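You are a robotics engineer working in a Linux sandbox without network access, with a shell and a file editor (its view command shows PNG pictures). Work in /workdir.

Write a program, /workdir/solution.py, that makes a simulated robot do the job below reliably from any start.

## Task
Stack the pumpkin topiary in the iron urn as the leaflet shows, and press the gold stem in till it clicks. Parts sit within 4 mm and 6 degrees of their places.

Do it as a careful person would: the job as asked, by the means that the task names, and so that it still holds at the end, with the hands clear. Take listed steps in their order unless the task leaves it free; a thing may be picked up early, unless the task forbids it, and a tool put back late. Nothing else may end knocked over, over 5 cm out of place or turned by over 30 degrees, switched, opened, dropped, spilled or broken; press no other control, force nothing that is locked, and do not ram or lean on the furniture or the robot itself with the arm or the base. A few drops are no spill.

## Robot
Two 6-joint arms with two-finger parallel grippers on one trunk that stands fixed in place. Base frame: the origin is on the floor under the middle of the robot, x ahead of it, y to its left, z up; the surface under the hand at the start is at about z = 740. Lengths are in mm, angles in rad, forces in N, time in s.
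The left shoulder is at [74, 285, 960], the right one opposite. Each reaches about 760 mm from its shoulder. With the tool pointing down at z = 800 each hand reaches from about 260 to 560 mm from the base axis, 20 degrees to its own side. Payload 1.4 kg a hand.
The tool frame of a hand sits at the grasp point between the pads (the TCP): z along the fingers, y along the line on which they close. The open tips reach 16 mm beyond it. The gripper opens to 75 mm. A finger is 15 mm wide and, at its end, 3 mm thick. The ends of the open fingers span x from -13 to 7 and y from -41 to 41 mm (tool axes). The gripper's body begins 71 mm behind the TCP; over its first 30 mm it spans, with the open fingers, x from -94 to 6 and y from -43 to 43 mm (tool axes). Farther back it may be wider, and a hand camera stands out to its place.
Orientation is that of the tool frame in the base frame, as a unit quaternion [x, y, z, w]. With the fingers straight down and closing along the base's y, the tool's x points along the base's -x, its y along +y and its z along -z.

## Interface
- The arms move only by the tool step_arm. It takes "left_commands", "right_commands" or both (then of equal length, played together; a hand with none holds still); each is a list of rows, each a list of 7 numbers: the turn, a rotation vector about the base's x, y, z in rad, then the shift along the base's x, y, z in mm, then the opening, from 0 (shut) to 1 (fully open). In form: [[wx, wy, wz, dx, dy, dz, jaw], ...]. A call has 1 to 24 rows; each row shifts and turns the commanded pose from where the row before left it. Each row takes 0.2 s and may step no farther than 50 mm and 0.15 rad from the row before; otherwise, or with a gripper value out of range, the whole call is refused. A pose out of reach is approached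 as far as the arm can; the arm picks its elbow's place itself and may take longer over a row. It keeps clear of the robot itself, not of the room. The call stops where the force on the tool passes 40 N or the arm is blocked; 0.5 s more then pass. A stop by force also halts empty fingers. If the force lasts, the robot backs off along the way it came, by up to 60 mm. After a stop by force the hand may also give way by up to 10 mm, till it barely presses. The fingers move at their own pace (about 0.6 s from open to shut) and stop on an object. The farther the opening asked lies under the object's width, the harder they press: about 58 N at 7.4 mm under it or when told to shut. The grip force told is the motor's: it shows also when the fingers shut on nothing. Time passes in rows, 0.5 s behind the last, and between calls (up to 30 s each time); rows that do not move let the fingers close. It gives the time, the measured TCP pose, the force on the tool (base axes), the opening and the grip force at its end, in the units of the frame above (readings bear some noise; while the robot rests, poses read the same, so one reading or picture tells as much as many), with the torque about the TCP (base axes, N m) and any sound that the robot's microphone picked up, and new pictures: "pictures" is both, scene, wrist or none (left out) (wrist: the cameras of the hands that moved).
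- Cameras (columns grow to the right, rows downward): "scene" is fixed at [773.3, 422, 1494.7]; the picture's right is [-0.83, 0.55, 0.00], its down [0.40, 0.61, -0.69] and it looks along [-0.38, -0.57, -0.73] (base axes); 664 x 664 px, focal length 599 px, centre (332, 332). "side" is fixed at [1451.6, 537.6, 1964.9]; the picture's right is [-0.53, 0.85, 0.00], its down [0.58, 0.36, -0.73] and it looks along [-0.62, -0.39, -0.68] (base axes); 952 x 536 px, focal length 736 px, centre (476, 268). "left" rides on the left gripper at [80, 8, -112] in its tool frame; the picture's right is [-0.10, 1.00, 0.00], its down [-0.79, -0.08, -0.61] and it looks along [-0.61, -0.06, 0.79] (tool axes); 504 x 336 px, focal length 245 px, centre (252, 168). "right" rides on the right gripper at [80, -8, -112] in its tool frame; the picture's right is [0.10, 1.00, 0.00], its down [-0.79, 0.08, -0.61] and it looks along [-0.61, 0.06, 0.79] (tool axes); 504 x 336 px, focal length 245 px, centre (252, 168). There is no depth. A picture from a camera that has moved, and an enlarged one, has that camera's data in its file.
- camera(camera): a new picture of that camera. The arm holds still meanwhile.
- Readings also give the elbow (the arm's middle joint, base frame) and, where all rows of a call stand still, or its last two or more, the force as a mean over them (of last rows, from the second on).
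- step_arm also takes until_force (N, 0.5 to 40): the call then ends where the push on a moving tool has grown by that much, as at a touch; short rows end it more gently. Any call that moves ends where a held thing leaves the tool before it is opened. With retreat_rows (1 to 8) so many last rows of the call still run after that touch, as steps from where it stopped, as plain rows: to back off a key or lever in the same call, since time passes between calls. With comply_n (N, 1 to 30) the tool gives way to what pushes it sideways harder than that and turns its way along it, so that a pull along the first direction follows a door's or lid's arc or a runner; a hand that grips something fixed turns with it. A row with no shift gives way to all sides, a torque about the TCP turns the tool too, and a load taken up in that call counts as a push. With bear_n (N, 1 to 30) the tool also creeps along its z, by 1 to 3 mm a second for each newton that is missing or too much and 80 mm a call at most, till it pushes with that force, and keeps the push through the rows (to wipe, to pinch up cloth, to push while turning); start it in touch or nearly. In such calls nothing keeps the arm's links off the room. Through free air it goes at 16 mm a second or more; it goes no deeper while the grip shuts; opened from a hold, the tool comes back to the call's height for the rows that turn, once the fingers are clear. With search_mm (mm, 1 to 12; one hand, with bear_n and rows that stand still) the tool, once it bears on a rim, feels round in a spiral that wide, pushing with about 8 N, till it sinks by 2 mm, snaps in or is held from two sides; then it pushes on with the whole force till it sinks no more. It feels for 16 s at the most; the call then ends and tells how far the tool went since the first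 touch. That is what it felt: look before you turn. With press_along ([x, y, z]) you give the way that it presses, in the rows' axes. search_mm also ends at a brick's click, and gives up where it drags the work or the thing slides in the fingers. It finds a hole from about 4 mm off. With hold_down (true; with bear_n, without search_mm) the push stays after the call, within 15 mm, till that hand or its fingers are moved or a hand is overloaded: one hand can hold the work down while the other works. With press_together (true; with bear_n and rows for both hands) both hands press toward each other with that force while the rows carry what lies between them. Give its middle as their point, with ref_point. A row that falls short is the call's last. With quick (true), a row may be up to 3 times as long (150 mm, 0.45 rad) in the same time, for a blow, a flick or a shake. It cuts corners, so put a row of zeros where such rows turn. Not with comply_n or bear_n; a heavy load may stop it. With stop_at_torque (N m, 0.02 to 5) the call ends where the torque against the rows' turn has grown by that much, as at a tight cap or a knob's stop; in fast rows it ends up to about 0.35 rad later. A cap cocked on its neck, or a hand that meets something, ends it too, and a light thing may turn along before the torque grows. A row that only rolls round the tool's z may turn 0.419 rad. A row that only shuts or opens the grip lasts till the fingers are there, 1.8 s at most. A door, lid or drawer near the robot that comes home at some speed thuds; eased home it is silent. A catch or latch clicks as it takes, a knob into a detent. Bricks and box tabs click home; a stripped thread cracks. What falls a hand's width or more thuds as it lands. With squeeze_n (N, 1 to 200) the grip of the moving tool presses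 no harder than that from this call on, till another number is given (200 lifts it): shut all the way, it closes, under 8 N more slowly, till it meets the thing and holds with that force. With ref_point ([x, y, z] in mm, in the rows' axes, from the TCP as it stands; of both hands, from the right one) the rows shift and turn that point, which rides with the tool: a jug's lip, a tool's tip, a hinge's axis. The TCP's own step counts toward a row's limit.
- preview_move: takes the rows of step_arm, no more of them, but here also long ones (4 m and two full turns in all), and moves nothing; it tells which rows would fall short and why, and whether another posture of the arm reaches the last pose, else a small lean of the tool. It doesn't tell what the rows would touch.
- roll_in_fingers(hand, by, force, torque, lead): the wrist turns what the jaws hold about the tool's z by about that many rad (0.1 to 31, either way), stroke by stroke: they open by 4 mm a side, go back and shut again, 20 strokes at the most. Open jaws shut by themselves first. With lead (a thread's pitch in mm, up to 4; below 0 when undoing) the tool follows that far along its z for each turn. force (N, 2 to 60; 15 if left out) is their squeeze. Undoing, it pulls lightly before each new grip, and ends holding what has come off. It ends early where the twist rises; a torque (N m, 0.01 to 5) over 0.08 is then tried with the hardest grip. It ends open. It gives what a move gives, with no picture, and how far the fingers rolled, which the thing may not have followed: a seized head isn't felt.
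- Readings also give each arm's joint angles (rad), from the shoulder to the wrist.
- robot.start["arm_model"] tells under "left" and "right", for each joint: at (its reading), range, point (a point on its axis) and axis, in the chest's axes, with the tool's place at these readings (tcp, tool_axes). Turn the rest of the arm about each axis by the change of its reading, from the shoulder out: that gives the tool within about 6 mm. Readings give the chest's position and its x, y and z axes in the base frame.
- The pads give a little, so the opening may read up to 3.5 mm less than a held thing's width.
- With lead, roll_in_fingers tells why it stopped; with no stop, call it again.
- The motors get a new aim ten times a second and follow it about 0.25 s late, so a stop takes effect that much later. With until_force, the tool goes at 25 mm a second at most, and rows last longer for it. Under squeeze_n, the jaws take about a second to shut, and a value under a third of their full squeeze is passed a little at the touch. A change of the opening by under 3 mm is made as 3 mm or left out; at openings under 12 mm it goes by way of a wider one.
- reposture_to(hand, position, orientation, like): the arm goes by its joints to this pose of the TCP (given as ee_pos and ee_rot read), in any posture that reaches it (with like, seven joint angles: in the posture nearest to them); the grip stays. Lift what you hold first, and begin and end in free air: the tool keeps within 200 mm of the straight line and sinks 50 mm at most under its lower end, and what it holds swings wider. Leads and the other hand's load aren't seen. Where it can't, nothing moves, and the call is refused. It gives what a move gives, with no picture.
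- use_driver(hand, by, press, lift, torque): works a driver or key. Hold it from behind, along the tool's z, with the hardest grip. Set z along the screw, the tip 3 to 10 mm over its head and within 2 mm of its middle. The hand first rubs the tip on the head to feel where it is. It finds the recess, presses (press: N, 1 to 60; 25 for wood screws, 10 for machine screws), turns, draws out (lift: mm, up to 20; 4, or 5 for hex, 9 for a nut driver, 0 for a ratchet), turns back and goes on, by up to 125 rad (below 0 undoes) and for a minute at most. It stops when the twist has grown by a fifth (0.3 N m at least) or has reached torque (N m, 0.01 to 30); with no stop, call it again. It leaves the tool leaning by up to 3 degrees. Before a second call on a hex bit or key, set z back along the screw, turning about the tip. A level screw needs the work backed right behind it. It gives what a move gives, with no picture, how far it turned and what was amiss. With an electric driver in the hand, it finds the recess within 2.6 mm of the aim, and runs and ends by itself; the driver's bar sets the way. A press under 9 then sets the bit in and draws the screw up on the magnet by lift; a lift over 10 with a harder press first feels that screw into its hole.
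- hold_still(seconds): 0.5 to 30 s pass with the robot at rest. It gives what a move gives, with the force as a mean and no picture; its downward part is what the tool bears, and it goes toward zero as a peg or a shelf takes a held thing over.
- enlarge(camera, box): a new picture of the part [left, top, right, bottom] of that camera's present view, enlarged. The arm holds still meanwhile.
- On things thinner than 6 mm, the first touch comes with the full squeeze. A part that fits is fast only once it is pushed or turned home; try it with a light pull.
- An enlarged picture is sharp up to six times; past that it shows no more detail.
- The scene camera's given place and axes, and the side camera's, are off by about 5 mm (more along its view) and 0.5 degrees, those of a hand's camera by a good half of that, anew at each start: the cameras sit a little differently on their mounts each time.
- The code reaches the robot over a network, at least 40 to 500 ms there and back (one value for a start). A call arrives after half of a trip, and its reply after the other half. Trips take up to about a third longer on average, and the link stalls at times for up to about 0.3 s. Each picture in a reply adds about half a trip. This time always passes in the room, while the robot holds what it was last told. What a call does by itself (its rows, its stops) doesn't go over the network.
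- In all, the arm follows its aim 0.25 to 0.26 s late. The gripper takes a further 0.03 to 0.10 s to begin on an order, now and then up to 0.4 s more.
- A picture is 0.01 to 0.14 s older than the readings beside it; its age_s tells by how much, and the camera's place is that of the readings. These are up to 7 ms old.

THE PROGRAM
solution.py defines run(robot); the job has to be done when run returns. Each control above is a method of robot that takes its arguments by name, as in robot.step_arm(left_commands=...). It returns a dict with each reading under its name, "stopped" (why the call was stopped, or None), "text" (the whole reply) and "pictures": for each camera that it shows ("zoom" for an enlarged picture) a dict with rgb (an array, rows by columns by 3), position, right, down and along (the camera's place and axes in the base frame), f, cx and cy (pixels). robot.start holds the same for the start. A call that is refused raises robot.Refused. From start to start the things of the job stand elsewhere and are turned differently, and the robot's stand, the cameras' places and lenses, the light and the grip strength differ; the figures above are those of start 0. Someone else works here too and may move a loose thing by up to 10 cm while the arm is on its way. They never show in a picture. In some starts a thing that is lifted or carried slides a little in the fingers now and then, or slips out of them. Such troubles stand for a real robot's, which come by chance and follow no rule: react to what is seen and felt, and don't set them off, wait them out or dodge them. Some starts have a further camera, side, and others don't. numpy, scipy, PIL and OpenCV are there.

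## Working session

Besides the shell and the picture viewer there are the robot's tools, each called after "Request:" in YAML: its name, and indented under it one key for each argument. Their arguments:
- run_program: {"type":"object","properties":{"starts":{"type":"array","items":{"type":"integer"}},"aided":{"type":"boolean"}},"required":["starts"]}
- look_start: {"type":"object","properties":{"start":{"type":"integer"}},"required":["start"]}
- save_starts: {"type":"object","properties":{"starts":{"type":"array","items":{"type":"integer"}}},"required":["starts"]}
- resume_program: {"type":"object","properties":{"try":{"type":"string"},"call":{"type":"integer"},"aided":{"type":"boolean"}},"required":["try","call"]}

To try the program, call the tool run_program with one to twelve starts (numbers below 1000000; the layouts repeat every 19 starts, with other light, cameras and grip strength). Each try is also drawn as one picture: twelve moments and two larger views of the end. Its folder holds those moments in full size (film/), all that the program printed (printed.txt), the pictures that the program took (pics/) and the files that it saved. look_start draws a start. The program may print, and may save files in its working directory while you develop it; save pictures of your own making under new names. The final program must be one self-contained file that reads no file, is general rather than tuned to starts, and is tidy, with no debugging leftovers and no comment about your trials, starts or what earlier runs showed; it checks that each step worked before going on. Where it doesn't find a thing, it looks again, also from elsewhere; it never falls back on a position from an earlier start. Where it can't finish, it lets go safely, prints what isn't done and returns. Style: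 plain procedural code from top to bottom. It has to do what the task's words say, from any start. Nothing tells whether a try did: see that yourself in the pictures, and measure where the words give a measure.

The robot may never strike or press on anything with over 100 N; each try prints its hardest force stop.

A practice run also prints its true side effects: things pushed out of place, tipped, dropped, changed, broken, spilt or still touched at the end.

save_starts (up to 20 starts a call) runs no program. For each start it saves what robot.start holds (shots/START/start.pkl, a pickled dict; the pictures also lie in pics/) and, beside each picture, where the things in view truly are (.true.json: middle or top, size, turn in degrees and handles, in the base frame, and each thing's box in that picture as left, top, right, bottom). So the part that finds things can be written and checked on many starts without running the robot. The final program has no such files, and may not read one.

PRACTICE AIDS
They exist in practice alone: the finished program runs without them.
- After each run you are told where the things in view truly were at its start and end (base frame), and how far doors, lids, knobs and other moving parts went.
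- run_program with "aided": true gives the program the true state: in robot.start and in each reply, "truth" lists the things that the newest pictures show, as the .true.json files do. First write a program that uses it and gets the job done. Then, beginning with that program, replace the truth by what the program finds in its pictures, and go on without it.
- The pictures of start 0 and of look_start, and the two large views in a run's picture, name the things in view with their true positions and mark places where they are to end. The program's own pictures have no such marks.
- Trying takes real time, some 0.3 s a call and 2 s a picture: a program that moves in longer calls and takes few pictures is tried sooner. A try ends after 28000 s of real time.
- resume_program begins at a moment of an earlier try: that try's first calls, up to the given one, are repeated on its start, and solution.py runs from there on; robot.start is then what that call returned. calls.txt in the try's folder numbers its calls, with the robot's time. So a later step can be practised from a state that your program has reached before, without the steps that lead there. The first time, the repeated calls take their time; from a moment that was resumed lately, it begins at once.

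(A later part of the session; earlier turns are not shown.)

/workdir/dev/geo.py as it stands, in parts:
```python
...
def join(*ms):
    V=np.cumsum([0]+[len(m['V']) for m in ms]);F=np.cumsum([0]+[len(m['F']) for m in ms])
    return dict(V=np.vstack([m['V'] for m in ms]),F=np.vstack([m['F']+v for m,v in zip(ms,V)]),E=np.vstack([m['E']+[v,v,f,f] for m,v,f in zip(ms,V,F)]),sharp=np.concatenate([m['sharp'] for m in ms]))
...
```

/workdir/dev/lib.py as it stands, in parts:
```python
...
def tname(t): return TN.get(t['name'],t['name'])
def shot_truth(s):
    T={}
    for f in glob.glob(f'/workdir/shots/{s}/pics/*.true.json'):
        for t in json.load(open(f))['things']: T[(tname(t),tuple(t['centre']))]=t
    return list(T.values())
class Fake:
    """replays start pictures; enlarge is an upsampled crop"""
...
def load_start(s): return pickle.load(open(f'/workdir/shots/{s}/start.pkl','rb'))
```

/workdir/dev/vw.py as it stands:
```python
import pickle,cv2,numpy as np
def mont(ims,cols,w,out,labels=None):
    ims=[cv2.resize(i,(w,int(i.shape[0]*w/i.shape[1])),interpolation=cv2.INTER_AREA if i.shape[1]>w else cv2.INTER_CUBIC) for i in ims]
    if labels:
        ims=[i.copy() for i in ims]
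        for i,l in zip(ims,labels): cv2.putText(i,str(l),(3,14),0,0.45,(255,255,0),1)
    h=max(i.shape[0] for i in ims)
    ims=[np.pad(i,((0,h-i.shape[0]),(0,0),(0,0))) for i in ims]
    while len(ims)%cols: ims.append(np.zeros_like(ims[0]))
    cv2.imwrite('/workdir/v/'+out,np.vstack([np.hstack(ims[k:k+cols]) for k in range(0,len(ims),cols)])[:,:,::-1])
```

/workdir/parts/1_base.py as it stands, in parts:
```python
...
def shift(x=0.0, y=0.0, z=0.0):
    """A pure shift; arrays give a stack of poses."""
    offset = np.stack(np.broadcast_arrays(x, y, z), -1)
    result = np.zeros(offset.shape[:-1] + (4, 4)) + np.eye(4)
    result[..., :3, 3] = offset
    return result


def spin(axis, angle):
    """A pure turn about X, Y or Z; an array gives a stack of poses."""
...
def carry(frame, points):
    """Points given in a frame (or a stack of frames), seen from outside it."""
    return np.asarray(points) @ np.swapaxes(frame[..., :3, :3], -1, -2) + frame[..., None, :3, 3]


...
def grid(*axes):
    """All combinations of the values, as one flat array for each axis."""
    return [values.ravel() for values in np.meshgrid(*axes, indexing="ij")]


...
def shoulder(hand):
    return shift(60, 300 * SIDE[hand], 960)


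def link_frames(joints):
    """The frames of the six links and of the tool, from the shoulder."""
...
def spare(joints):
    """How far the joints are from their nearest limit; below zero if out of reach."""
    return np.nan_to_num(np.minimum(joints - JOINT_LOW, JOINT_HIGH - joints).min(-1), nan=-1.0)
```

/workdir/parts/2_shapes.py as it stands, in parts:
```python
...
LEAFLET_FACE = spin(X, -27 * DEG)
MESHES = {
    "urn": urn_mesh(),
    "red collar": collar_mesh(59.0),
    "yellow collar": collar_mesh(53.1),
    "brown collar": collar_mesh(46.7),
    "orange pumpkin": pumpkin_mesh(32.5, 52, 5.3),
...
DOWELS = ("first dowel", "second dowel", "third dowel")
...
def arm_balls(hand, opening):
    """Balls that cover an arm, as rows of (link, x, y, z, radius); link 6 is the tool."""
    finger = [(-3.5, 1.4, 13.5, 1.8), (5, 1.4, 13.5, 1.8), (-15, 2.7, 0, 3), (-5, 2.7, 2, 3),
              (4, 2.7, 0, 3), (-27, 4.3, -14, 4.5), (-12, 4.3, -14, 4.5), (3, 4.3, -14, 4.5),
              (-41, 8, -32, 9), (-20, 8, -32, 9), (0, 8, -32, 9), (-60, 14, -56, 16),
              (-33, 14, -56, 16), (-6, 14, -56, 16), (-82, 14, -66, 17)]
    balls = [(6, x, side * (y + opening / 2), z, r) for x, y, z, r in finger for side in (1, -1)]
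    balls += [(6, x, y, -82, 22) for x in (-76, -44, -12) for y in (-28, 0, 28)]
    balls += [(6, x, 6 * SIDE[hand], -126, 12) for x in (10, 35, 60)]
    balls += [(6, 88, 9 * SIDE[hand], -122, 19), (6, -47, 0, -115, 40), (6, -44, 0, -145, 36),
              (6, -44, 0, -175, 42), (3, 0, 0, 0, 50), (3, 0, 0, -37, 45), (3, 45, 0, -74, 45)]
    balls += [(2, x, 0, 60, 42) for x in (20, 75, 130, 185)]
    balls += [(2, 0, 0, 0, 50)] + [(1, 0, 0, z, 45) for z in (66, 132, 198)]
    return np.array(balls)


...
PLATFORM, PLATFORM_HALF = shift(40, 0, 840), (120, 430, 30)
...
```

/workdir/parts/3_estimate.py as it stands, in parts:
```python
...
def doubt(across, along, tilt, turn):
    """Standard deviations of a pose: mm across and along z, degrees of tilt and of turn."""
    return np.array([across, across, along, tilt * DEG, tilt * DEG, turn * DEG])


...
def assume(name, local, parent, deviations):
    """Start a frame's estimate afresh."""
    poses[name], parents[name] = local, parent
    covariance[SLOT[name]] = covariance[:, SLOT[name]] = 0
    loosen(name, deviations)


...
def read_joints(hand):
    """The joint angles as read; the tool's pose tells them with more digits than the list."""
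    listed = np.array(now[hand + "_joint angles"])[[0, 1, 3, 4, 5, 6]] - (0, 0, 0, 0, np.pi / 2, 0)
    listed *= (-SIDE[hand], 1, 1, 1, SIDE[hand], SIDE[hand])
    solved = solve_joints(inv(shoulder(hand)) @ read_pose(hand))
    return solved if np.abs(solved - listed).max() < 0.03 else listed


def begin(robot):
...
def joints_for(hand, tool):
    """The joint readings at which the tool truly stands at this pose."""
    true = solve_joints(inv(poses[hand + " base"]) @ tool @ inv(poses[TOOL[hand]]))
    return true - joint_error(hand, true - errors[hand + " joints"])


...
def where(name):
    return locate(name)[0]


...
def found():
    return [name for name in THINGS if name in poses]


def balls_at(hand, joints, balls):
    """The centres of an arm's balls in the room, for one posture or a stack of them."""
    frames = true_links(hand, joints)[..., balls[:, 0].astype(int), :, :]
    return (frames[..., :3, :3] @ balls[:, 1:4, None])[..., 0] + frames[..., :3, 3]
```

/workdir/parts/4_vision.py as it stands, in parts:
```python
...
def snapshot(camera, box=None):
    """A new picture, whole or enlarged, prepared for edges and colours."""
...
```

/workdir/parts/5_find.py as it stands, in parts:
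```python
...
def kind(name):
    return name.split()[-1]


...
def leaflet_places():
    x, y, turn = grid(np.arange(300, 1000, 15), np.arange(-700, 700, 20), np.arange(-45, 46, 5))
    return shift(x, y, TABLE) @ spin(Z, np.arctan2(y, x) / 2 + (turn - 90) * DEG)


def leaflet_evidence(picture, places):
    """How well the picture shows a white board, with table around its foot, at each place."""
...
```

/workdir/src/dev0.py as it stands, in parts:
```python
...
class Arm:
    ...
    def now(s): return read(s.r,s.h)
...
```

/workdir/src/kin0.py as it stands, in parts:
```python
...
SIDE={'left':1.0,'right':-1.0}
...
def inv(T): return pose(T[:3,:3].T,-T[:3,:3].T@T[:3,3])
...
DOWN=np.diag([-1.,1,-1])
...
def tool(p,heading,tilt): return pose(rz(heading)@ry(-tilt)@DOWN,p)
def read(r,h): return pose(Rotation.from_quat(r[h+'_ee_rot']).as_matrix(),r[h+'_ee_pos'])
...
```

View /workdir/v/f4.png

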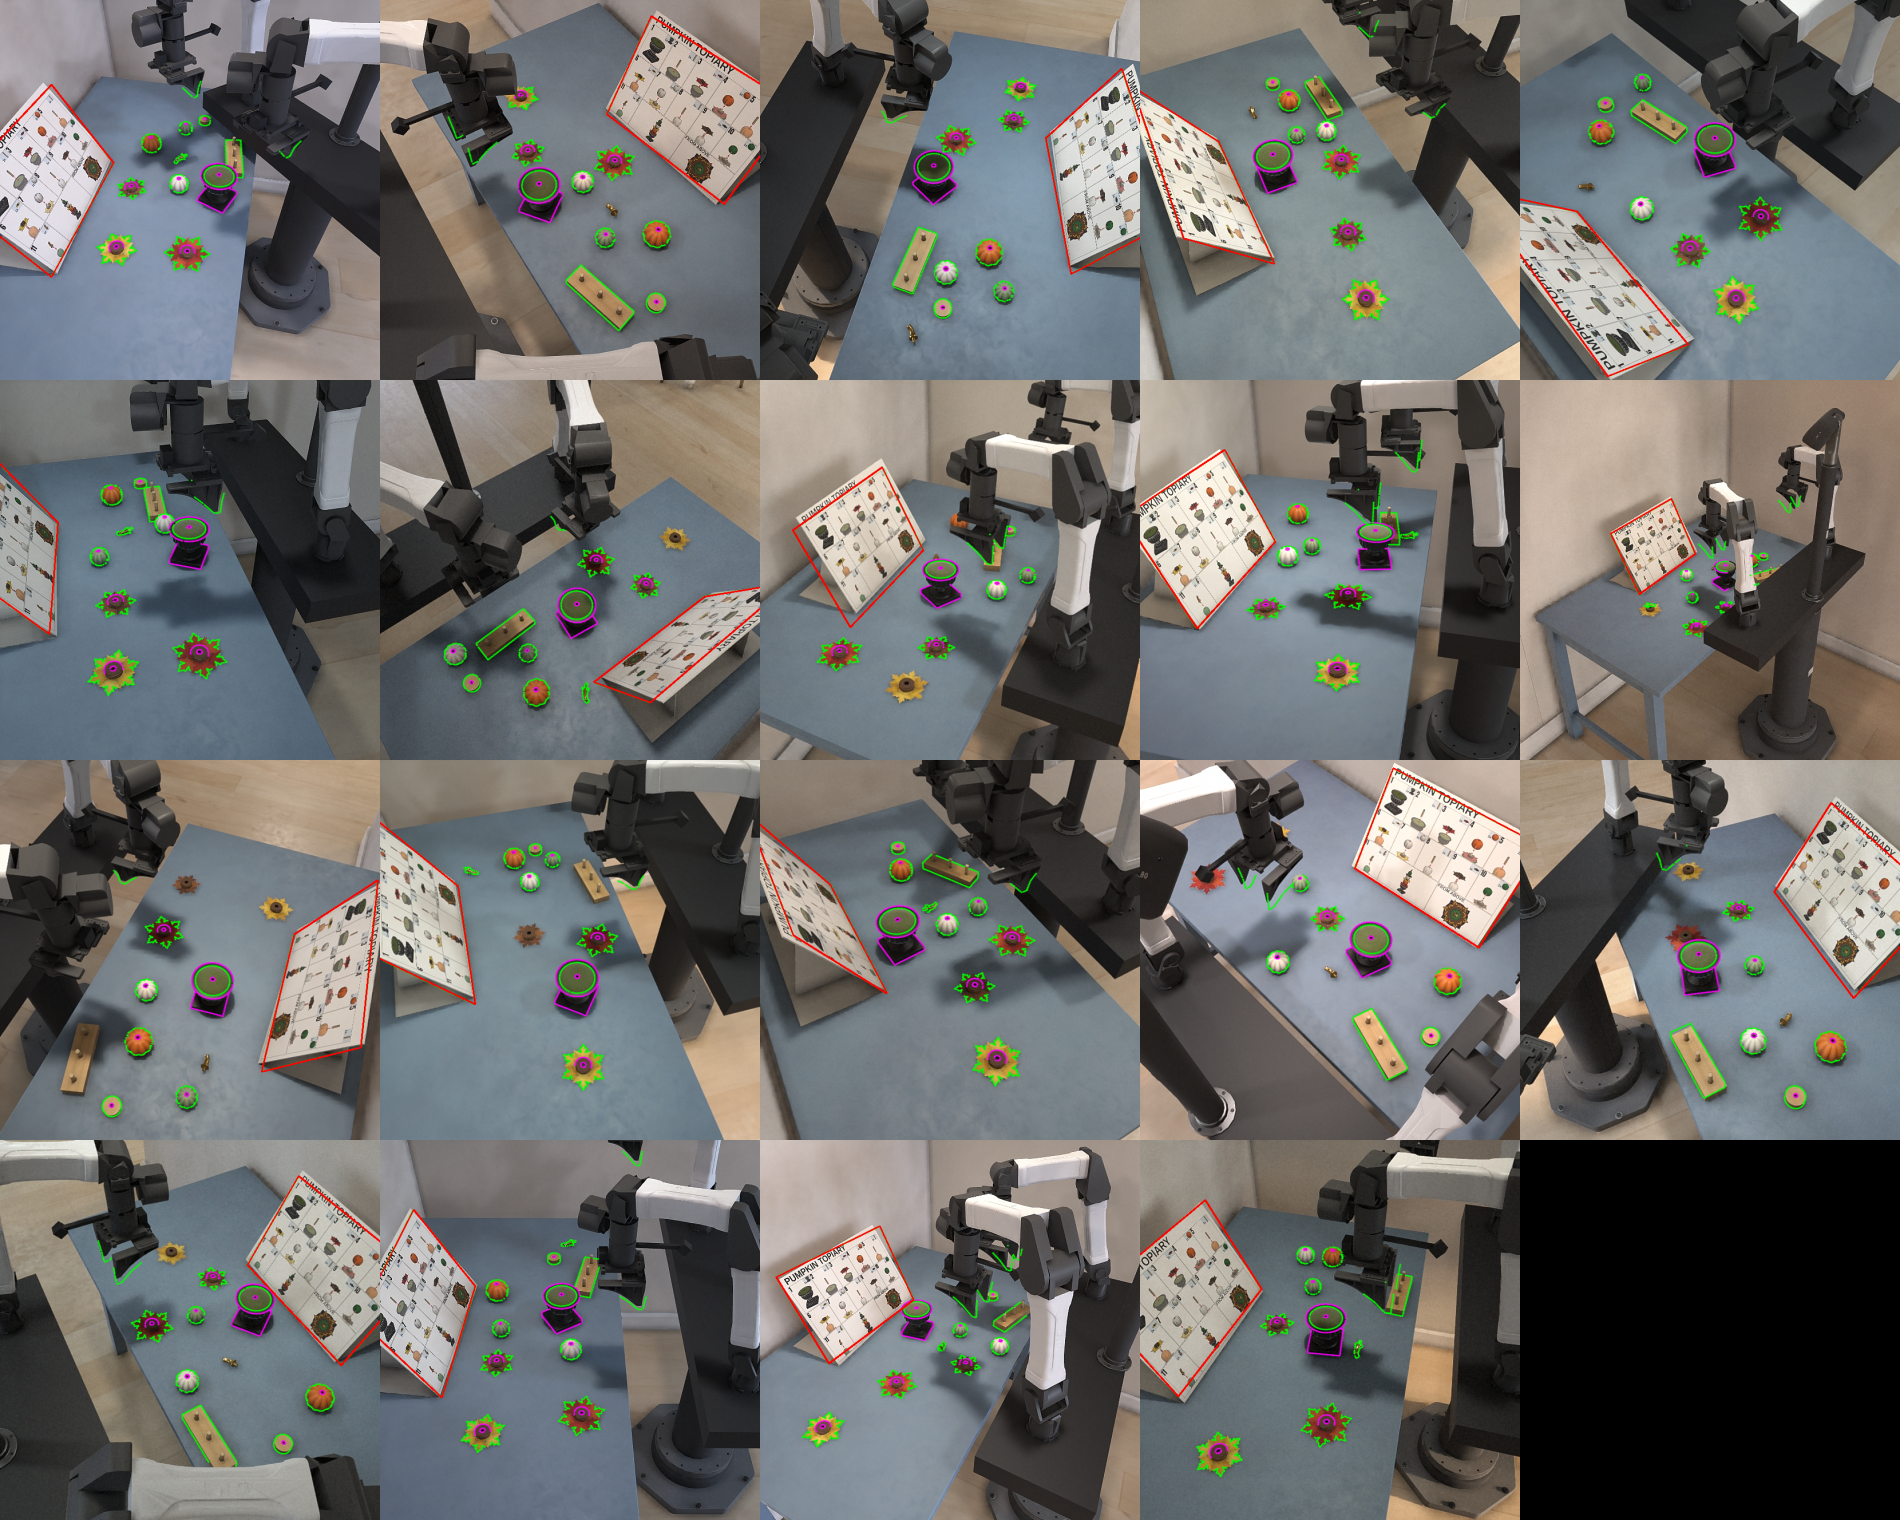

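```bash
cd /workdir/parts
sed -i 's/(6, 88, 9 \* SIDE\[hand\], -122, 19)/(6, 88, 9 * SIDE[hand], -122, 15)/' 2_shapes.py
cat > 6_plan.py <<'E'
# ---------------------------------------------------------------- room to move

FINGER_BALLS = 30
random = np.random.default_rng(0)


def extent(name):
    """A thing's greatest radius, and the heights of its foot and its top."""
    points = MESHES[name]["points"]
    return norm(points[:, :2], axis=1).max(), points[:, 2].min(), points[:, 2].max()


def prism(frame, bottom, top, radius=0.0, half_x=0.0, half_y=0.0):
    """An upright box with rounded sides: a cylinder, or a plain box."""
    return inv(frame @ shift(0, 0, (bottom + top) / 2)), (half_x, half_y, (top - bottom) / 2, radius)


def bulk(name):
    frame, (radius, foot, top) = where(name), extent(name)
    if name == "leaflet":
        return [prism(frame @ LEAFLET_FACE, -5, 310, 10, 210, 0),
                prism(frame @ shift(0, 135, 0), 0, 140, 10, 210, 65)]
    return {"urn": [prism(frame, 0, top, 50), prism(frame, 0, 15, 0, 42, 42)],
            "collar": [prism(frame, 0, 2.8, radius), prism(frame, 0, top, 18.2)],
            "pumpkin": [prism(frame, 0, top, 0.8 * radius), prism(frame, 0, 0.85 * top, radius)],
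            "holder": [prism(frame, 0, top, 0, 80, 25)],
            "stem": [prism(frame @ shift(2, 0, 0), foot, top, 10, 2)],
            }.get(kind(name), [prism(frame, foot, top, radius)])


def distances(points, prisms):
    """How far each point is from the nearest of the prisms."""
    points = points.astype(np.float32)
    nearest = np.full(points.shape[:-1], 999, np.float32)
    for frame, (half_x, half_y, half_z, radius) in prisms:
        x, y, z = np.moveaxis(np.abs(carry(frame.astype(np.float32), points)), -1, 0)
        out = np.hypot(np.maximum(x - half_x, 0), np.maximum(y - half_y, 0)) - radius
        nearest = np.minimum(nearest, np.hypot(np.maximum(out, 0), np.maximum(z - half_z, 0)))
    return nearest


def held(hand):
    return next((name for name in found() if parents[name] == TOOL[hand]), None)


def surroundings(hand, ignore=None):
    """The prisms of the things and the other arm's balls, as this arm has to avoid them."""
    other = OTHER[hand]
    balls = arm_balls(other, now[other + "_opening"])
    balls = balls[balls[:, 4] > 4]
    return ([piece for name in found() if name not in (ignore, held(hand)) for piece in bulk(name)],
            balls_at(other, read_joints(other), balls), balls[:, 4])


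def load_balls(hand):
    """Balls that cover what the hand holds."""
    name = held(hand)
    if name is None:
        return np.zeros((0, 5))
    radius, foot, top = extent(name)
    if kind(name) == "collar":
        angle = np.arange(12) * 30 * DEG
        centres, size = np.c_[np.cos(angle), np.sin(angle), 0 * angle] * (radius - 6) + (0, 0, 3), 6
    elif kind(name) == "pumpkin":
        centres, size = [(0, 0, top / 2)], radius
    else:
        size = min(radius, 10)
        centres = [(0, 0, z) for z in np.linspace(foot + size / 2, top - size / 2, 4)]
    return np.array([(6, *centre, size) for centre in carry(poses[name], centres)])


def clearances(hand, joints, balls, around):
    """For a stack of postures: each ball's centre, and its room to all but the table."""
    prisms, others, other_sizes = around
    centres, outer = balls_at(hand, joints, balls), balls[:, 0] >= 3
    room = distances(centres, prisms)
    squares = (centres ** 2).sum(-1)[..., None] + (others ** 2).sum(-1) - 2 * centres @ others.T
    room = np.minimum(room, (np.sqrt(np.abs(squares)) - other_sizes).min(-1))
    # The robot keeps clear of itself by its readings, so both those and the true pose count.
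    stand = [prism(PLATFORM, -30, 30, 0, 120, 430), prism(shift(-40), 870, 1600, 35)]
    column = [prism(shoulder(hand), -90, 40, 48)]
    links = shoulder(hand) @ link_frames(joints)
    frames = links[:, balls[:, 0].astype(int)]
    as_read = (frames[..., :3, :3] @ balls[:, 1:4, None])[..., 0] + frames[..., :3, 3]
    as_true = carry(shoulder(hand) @ inv(poses[hand + " base"]), centres)
    for points in (as_read, as_true):
        room = np.minimum(room, distances(points, stand) - 2)
        upper_arm = distances(carry(inv(links[:, 1]), points), [prism(shift(), 0, UPPER_ARM, 40)])
        own = np.minimum(distances(points, column), upper_arm)
        room = np.where(outer, np.minimum(room, own), room)
    return centres, room - balls[:, 4]


def find_path(hand, goal, opening):
    """Postures from the present one to the goal with room between them, or None."""
    start, around = read_joints(hand), surroundings(hand)
    balls = np.r_[arm_balls(hand, opening), load_balls(hand)]

    def room_at(joints):
        centres, room = clearances(hand, joints, balls, around)
        return centres, np.minimum(room, centres[..., 2] - balls[:, 4] - TABLE)

    ends, end_room = room_at(np.array([start, goal]))

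    def free(a, b):
        count = int(np.abs(b - a) @ (450, 450, 350, 200, 170, 110) / 22) + 2
        centres, room = room_at(np.linspace(a, b, count))
        allowed = 0.8 * end_room[:, None] - 2 + 0.1 * norm(centres - ends[:, None], axis=-1)
        return (room > np.minimum(allowed.min(0), 24)).all()

    if free(start, goal):
        return [start, goal]
    vias = start + random.uniform(-0.1, 1.1, (400, 1)) * (goal - start) - (0, 0.25, 0, 0, 0, 0)
    vias += random.normal(size=(400, 6)) * (0.25, 0.35, 0.35, 0.4, 0.3, 0.3)
    vias = vias[spare(vias) > 0.05]
    vias = vias[room_at(vias)[1].min(1) > 25]
    from_start, from_goal = [], []
    for via in sorted(vias, key=lambda via: norm(via - start) + norm(via - goal))[:120]:
        reached, leads_on = free(start, via), free(via, goal)
        if reached and leads_on:
            return [start, via, goal]
        pairs = ([(via, later) for later in from_goal[:4]] if reached else
                 [(earlier, via) for earlier in from_start[:4]] if leads_on else [])
        for earlier, later in pairs:
            if free(earlier, later):
                return [start, earlier, later, goal]
        from_start += [via] * bool(reached)
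        from_goal += [via] * bool(leads_on)
    return None


def strain(joints):
    """The cost of a posture: near a joint's limit, or with the wrist far off straight."""
    margins = np.minimum(joints - JOINT_LOW, JOINT_HIGH - joints)
    cost = (np.clip(1 - margins / 0.35, 0, None) ** 2).sum(-1)
    cost += 0.3 * joints[..., 4] ** 2 + 0.1 * joints[..., 5] ** 2
    return np.where(spare(joints) > 0.03, cost, np.inf)


def viewpoints(hand, target, low, high, floor):
    """Postures, best first, with the camera inside a box and the target clear of the fingers."""
    spots = random.uniform(low, high, (3000, 3))
    ray = target - spots
    frames = (shift(*spots.T) @ spin(Z, np.arctan2(ray[:, 1], ray[:, 0]))
              @ spin(Y, np.arctan2(norm(ray[:, :2], axis=1), ray[:, 2]))
              @ spin(Z, np.pi / 2 + random.uniform(-1.2, 1.2, len(ray))) @ spin(X, -19 * DEG))
    joints = joints_for(hand, frames @ inv(poses[hand]))
    joints = joints[np.argsort(strain(joints))[:min(500, np.isfinite(strain(joints)).sum())]]
    if not len(joints):
        return joints
    balls = np.r_[arm_balls(hand, FULL_OPENING), load_balls(hand)]
    centres, room = clearances(hand, joints, balls, surroundings(hand))
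    return joints[(room.min(1) > 28) & ((centres[..., 2] - balls[:, 4]).min(1) > floor)]


# ---------------------------------------------------------------- choosing grasps

def grip_width(name):
    return {"dowel": 9.8, "collar": 36.0, "stem": 13.0}.get(kind(name), 2 * extent(name)[0])


def open_width(name):
    return min(FULL_OPENING, grip_width(name) + (12 if kind(name) == "stem" else 18))


def hover_height(name):
    return 0.5 * extent(name)[2] + 33 if kind(name) == "pumpkin" else 40.0


def grasps(name):
    """Tool poses in the thing's frame that pinch it across its axis, each with a cost."""
    slopes, cants, depths = np.arange(-60, 95, 4), [0], [10.0]
    if kind(name) == "pumpkin":
        slopes, cants, depths = np.arange(-60, 95, 6), [-26, -14, 0, 14, 26], [5.0]
    elif kind(name) != "collar":
        slopes, depths = np.arange(-150, 155, 5), [8.5, 11, 13.5]
    azimuth, slope, cant, depth = grid(np.arange(0, 360, 9) * DEG, slopes * DEG,
                                       np.array(cants) * DEG, depths)
    height = {"dowel": 32.0, "stem": 12.5, "pumpkin": extent(name)[2] / 2 + 1,
              "collar": 4.4 + 5.5 * np.cos(slope) + 6 * np.abs(np.sin(slope))}[kind(name)]
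    tools = (shift(0, 0, height) @ spin(Z, azimuth) @ spin(X, cant) @ spin(Y, -slope) @ DOWN
             @ shift(-0.5, 0, -depth))
    liked = 70 * DEG if kind(name) == "stem" else 27 * DEG
    return tools, (slope - liked) ** 2 + 12 * cant ** 2 + 0.15 * (depth - depths[0])


def way_out(tools, height):
    """Where open fingers withdraw to: up, and back along the tool."""
    return shift(0, 0, 0.6 * height) @ tools @ shift(0, 0, -0.6 * height)


def pick_stations(name, tools):
    return [tools, shift(0, 0, hover_height(name) / 2) @ tools,
            shift(0, 0, hover_height(name)) @ tools]


def place_stations(name, tools, entry):
    return [tools, shift(0, 0, entry + 14) @ tools, way_out(tools, hover_height(name))]


def station_costs(hand, name, stations, around=None):
    """The cost of bringing the hand to each row of stations; room counts if `around` is given."""
    cost, postures = np.zeros(len(stations[0])), []
    closing = np.abs(stations[0][:, 2, 1])
    cost[closing > 0.45] = np.inf
    if kind(name) in ("dowel", "stem"):
        cost += 25 * closing ** 2
    for tools in stations:
        usable = np.isfinite(cost)
        postures.append(np.zeros((len(cost), 6)))
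        postures[-1][usable] = joints_for(hand, tools[usable])
        cost[usable] += strain(postures[-1][usable]) / len(stations)
    for joints in postures if around else ():
        usable = np.isfinite(cost)
        if usable.any():
            balls = arm_balls(hand, open_width(name))
            centres, room = clearances(hand, joints[usable], balls, around)
            over_table = centres[..., 2] - balls[:, 4] - TABLE
            # A fingertip that touches the table at first rises again as the fingers shut.
            over_table[:, :FINGER_BALLS] += 4 * closing[usable, None]
            wide = np.minimum(room, over_table)[:, FINGER_BALLS:].min(1)
            fine = room[:, :FINGER_BALLS].min(1)
            tight = np.clip(1 - wide / 25, 0, 1) ** 2 + np.clip(1 - fine / 6, 0, 1) ** 2
            blocked = np.minimum(room, over_table).min(1) < 0.4
            cost[usable] += np.where(blocked, np.inf, tight)
    return cost


def placing_costs(hand, name, tools, seats, entry, around):
    """For each grasp: the cost of putting the thing at the best of its seats, and that seat."""
    targets = seats[:, None] @ tools
    rough = station_costs(hand, name, place_stations(name, targets.reshape(-1, 4, 4), entry))
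    best = rough.reshape(len(seats), -1).argmin(0)
    stations = place_stations(name, targets[best, np.arange(len(tools))], entry)
    return station_costs(hand, name, stations, around), seats[best]


def cheapest(costs, count):
    return np.argsort(costs)[:min(count, np.isfinite(costs).sum())]


def picking_costs(hand, name, start, tools, costs, around):
    """The grasps' costs with that of the pick added; only the likeliest are checked for room."""
    usable = cheapest(costs, len(costs))
    rough = costs[usable] + station_costs(hand, name, pick_stations(name, start @ tools[usable][:]))
    usable, total = usable[cheapest(rough, 1500)], np.full(len(costs), np.inf)
    if len(usable):
        stations = pick_stations(name, start @ tools[usable])
        total[usable] = costs[usable] + station_costs(hand, name, stations, around)
    return total


def best_transfer(name, start, seats, entry):
    """The best single grasp that takes the thing to one of the seats: (cost, hand, grasp)."""
    tools, costs = grasps(name)
    best = (np.inf, None, None)
    for hand in SIDE:
        around = surroundings(hand, name)
        picking = picking_costs(hand, name, start, tools, costs, around)
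        usable = cheapest(picking, 900)
        if len(usable):
            total = picking[usable] + placing_costs(hand, name, tools[usable], seats, entry, around)[0]
            total *= random.uniform(1, 1.03, len(total))
            if total.min() < best[0]:
                best = (total.min(), hand, tools[usable[total.argmin()]])
    return best


E
cd ..; cat > dev/p1.py <<'E'
exec(open('/workdir/dev/lib.py').read())
STACK=(("dowel",79.5,18.5),("red collar",98,28.5),("orange pumpkin",112,14.5),("dowel",145.5,18.5),("yellow collar",164,28.5),("white pumpkin",178,14.5),("dowel",205.5,18.5),("brown collar",224,28.5),("green pumpkin",238,14.5),("gold stem",278,12))
places=leaflet_places()
def setup(s,side=1):
    R=Fake(load_start(s));begin(R);pic=snapshot('scene');ev=leaflet_evidence(pic,places)
    assume('leaflet',places[ev.argmax()],None,doubt(1,1,1,1));d=0
    for t in shot_truth(s):
        n=tname(t);T=shift(*t['centre'][:2],t['foot_top_z'][0])@spin(Z,t['yaw']*DEG)
        if n=='dowel': n=DOWELS[d];d+=1
        if n=='gold stem': T=shift(*t['centre'][:2],749.6)@spin(Z,t['yaw']*DEG)@shift(-2,12*side,0)@spin(X,side*106*DEG)
        if n!='leaflet': assume(n,T,None,doubt(1,1,1,1))
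    for h in SIDE: setq(h,np.array([.6*SIDE[h],-.6,1.9,1.2,0,0]))
def setq(h,q):
    T=shoulder(h)@link_frames(q)[6];now[h+'_ee_pos']=T[:3,3];now[h+'_ee_rot']=Rotation.from_matrix(T[:3,:3]).as_quat()
    a=q*(-SIDE[h],1,1,1,SIDE[h],SIDE[h])+(0,0,0,0,np.pi/2,0);now[h+'_joint angles']=[a[0],a[1],0,*a[2:]]
if __name__=='__main__':
  for s in map(int,sys.argv[1:]):
    setup(s);out=[];left=list(DOWELS);t0=time.time()
    for n,z,entry in STACK:
        sy={'dowel':20*DEG,'gold stem':90*DEG}.get(n) or SYMMETRY[kind(n)]
        seats=where('urn')@shift(0,0,z)@spin(Z,np.arange(0,6.28,sy))
        r=[(*best_transfer(m,where(m),seats,entry),m) for m in (left if n=='dowel' else [n])]
        c,h,g,m=min(r,key=lambda r:r[0])
        if n=='dowel': left.remove(m)
        out.append('%s %s'%(n[:3],'%s%.1f/%d'%(h[0],c,np.degrees(np.arccos(-g[2,2]))) if h else '----'))
        poses[m]=seats[0]
    print(s,'%.0fs'%(time.time()-t0),' | '.join(out),flush=True)
E
(python3 dev/p1.py $(seq 0 9) > /tmp/a.txt &  python3 dev/p1.py $(seq 10 18) > /tmp/b.txt; wait); cat /tmp/a.txt /tmp/b.txt
```

```text
0 5s dow l0.0/25 | red l0.0/27 | ora r0.0/24 | dow r0.4/4 | yel r0.1/40 | whi r0.3/11 | dow r2.0/25 | bro r0.0/27 | gre r0.1/24 | gol r0.5/85
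1 6s dow r0.0/25 | red l0.1/40 | ora r0.0/29 | dow r0.0/25 | yel l0.0/27 | whi l0.6/18 | dow l0.0/35 | bro l0.0/27 | gre l0.0/29 | gol ----
2 7s dow l0.0/25 | red l0.0/27 | ora r0.0/29 | dow r0.0/25 | yel l0.0/27 | whi r0.0/29 | dow l0.0/29 | bro l0.0/27 | gre r0.0/36 | gol r0.8/85
3 5s dow l0.1/45 | red l0.1/44 | ora r0.2/48 | dow l0.2/50 | yel l0.2/48 | whi l0.5/54 | dow l0.3/54 | bro ---- | gre l1.3/55 | gol r3.9/100
4 9s dow l0.0/25 | red l0.0/24 | ora r0.0/24 | dow l0.0/25 | yel l0.0/24 | whi l0.0/24 | dow r0.0/29 | bro l0.0/27 | gre l0.0/29 | gol r3.7/95
5 7s dow r0.0/25 | red l0.0/27 | ora r0.0/24 | dow l0.0/25 | yel l0.0/27 | whi r0.0/29 | dow r0.0/29 | bro l0.0/24 | gre l0.0/29 | gol r2.8/105
6 8s dow r0.0/25 | red r0.0/27 | ora r0.0/24 | dow l0.0/25 | yel l0.0/27 | whi r0.1/29 | dow l0.0/25 | bro l0.0/27 | gre l0.0/29 | gol ----
7 6s dow l0.0/25 | red l0.0/27 | ora r0.0/29 | dow l0.0/29 | yel l0.0/27 | whi l0.0/24 | dow r0.1/40 | bro l0.0/27 | gre l0.0/29 | gol r0.9/85
8 8s dow r0.0/25 | red l0.0/27 | ora r0.0/29 | dow l0.0/25 | yel l0.0/27 | whi l0.0/24 | dow r0.1/35 | bro l0.0/27 | gre r0.0/29 | gol r1.8/100
9 7s dow l0.0/25 | red l0.2/15 | ora l0.0/29 | dow l0.0/25 | yel l0.0/27 | whi l0.0/24 | dow l0.2/40 | bro r0.0/27 | gre l0.0/29 | gol l1.3/85
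10 5s dow l0.0/35 | red r0.0/36 | ora l0.0/36 | dow l0.1/40 | yel l0.1/40 | whi r0.1/42 | dow l0.2/50 | bro l0.3/44 | gre r0.1/48 | gol ----
11 7s dow l0.0/25 | red l0.0/27 | ora r1.9/60 | dow l0.0/25 | yel l0.0/24 | whi l0.0/36 | dow l0.0/25 | bro l0.0/27 | gre l0.0/36 | gol ----
12 7s dow l0.0/25 | red r0.1/36 | ora l0.0/29 | dow l0.0/25 | yel l0.0/27 | whi l0.0/29 | dow l0.0/29 | bro l0.0/32 | gre l0.0/36 | gol l7.1/59
13 8s dow l0.0/25 | red l0.0/27 | ora r0.0/29 | dow l0.0/25 | yel l0.0/27 | whi r0.0/36 | dow l0.0/25 | bro l0.0/27 | gre l0.0/29 | gol l1.3/70
14 5s dow r0.0/25 | red r0.0/27 | ora r2.3/60 | dow r0.0/25 | yel l1.1/15 | whi r0.0/24 | dow r0.0/25 | bro l0.0/27 | gre l0.0/29 | gol ----
15 6s dow l0.1/40 | red l0.1/36 | ora r2.0/60 | dow l0.1/45 | yel l0.1/44 | whi l0.1/48 | dow l0.2/50 | bro l0.2/48 | gre l0.3/48 | gol r3.1/115
16 5s dow r0.0/25 | red l0.0/27 | ora r0.1/42 | dow r0.0/25 | yel l0.0/32 | whi l0.0/29 | dow r0.0/29 | bro l0.0/32 | gre l0.1/42 | gol r0.6/95
17 6s dow l0.0/29 | red l0.0/27 | ora r0.0/36 | dow l0.0/35 | yel l0.1/36 | whi l0.0/36 | dow l0.1/40 | bro l0.1/40 | gre l0.1/42 | gol l1.2/90
18 7s dow l0.0/25 | red l0.0/27 | ora r0.1/48 | dow l0.0/25 | yel l0.0/32 | whi r0.4/48 | dow l0.0/25 | bro l0.4/40 | gre l0.0/29 | gol l5.4/95
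```

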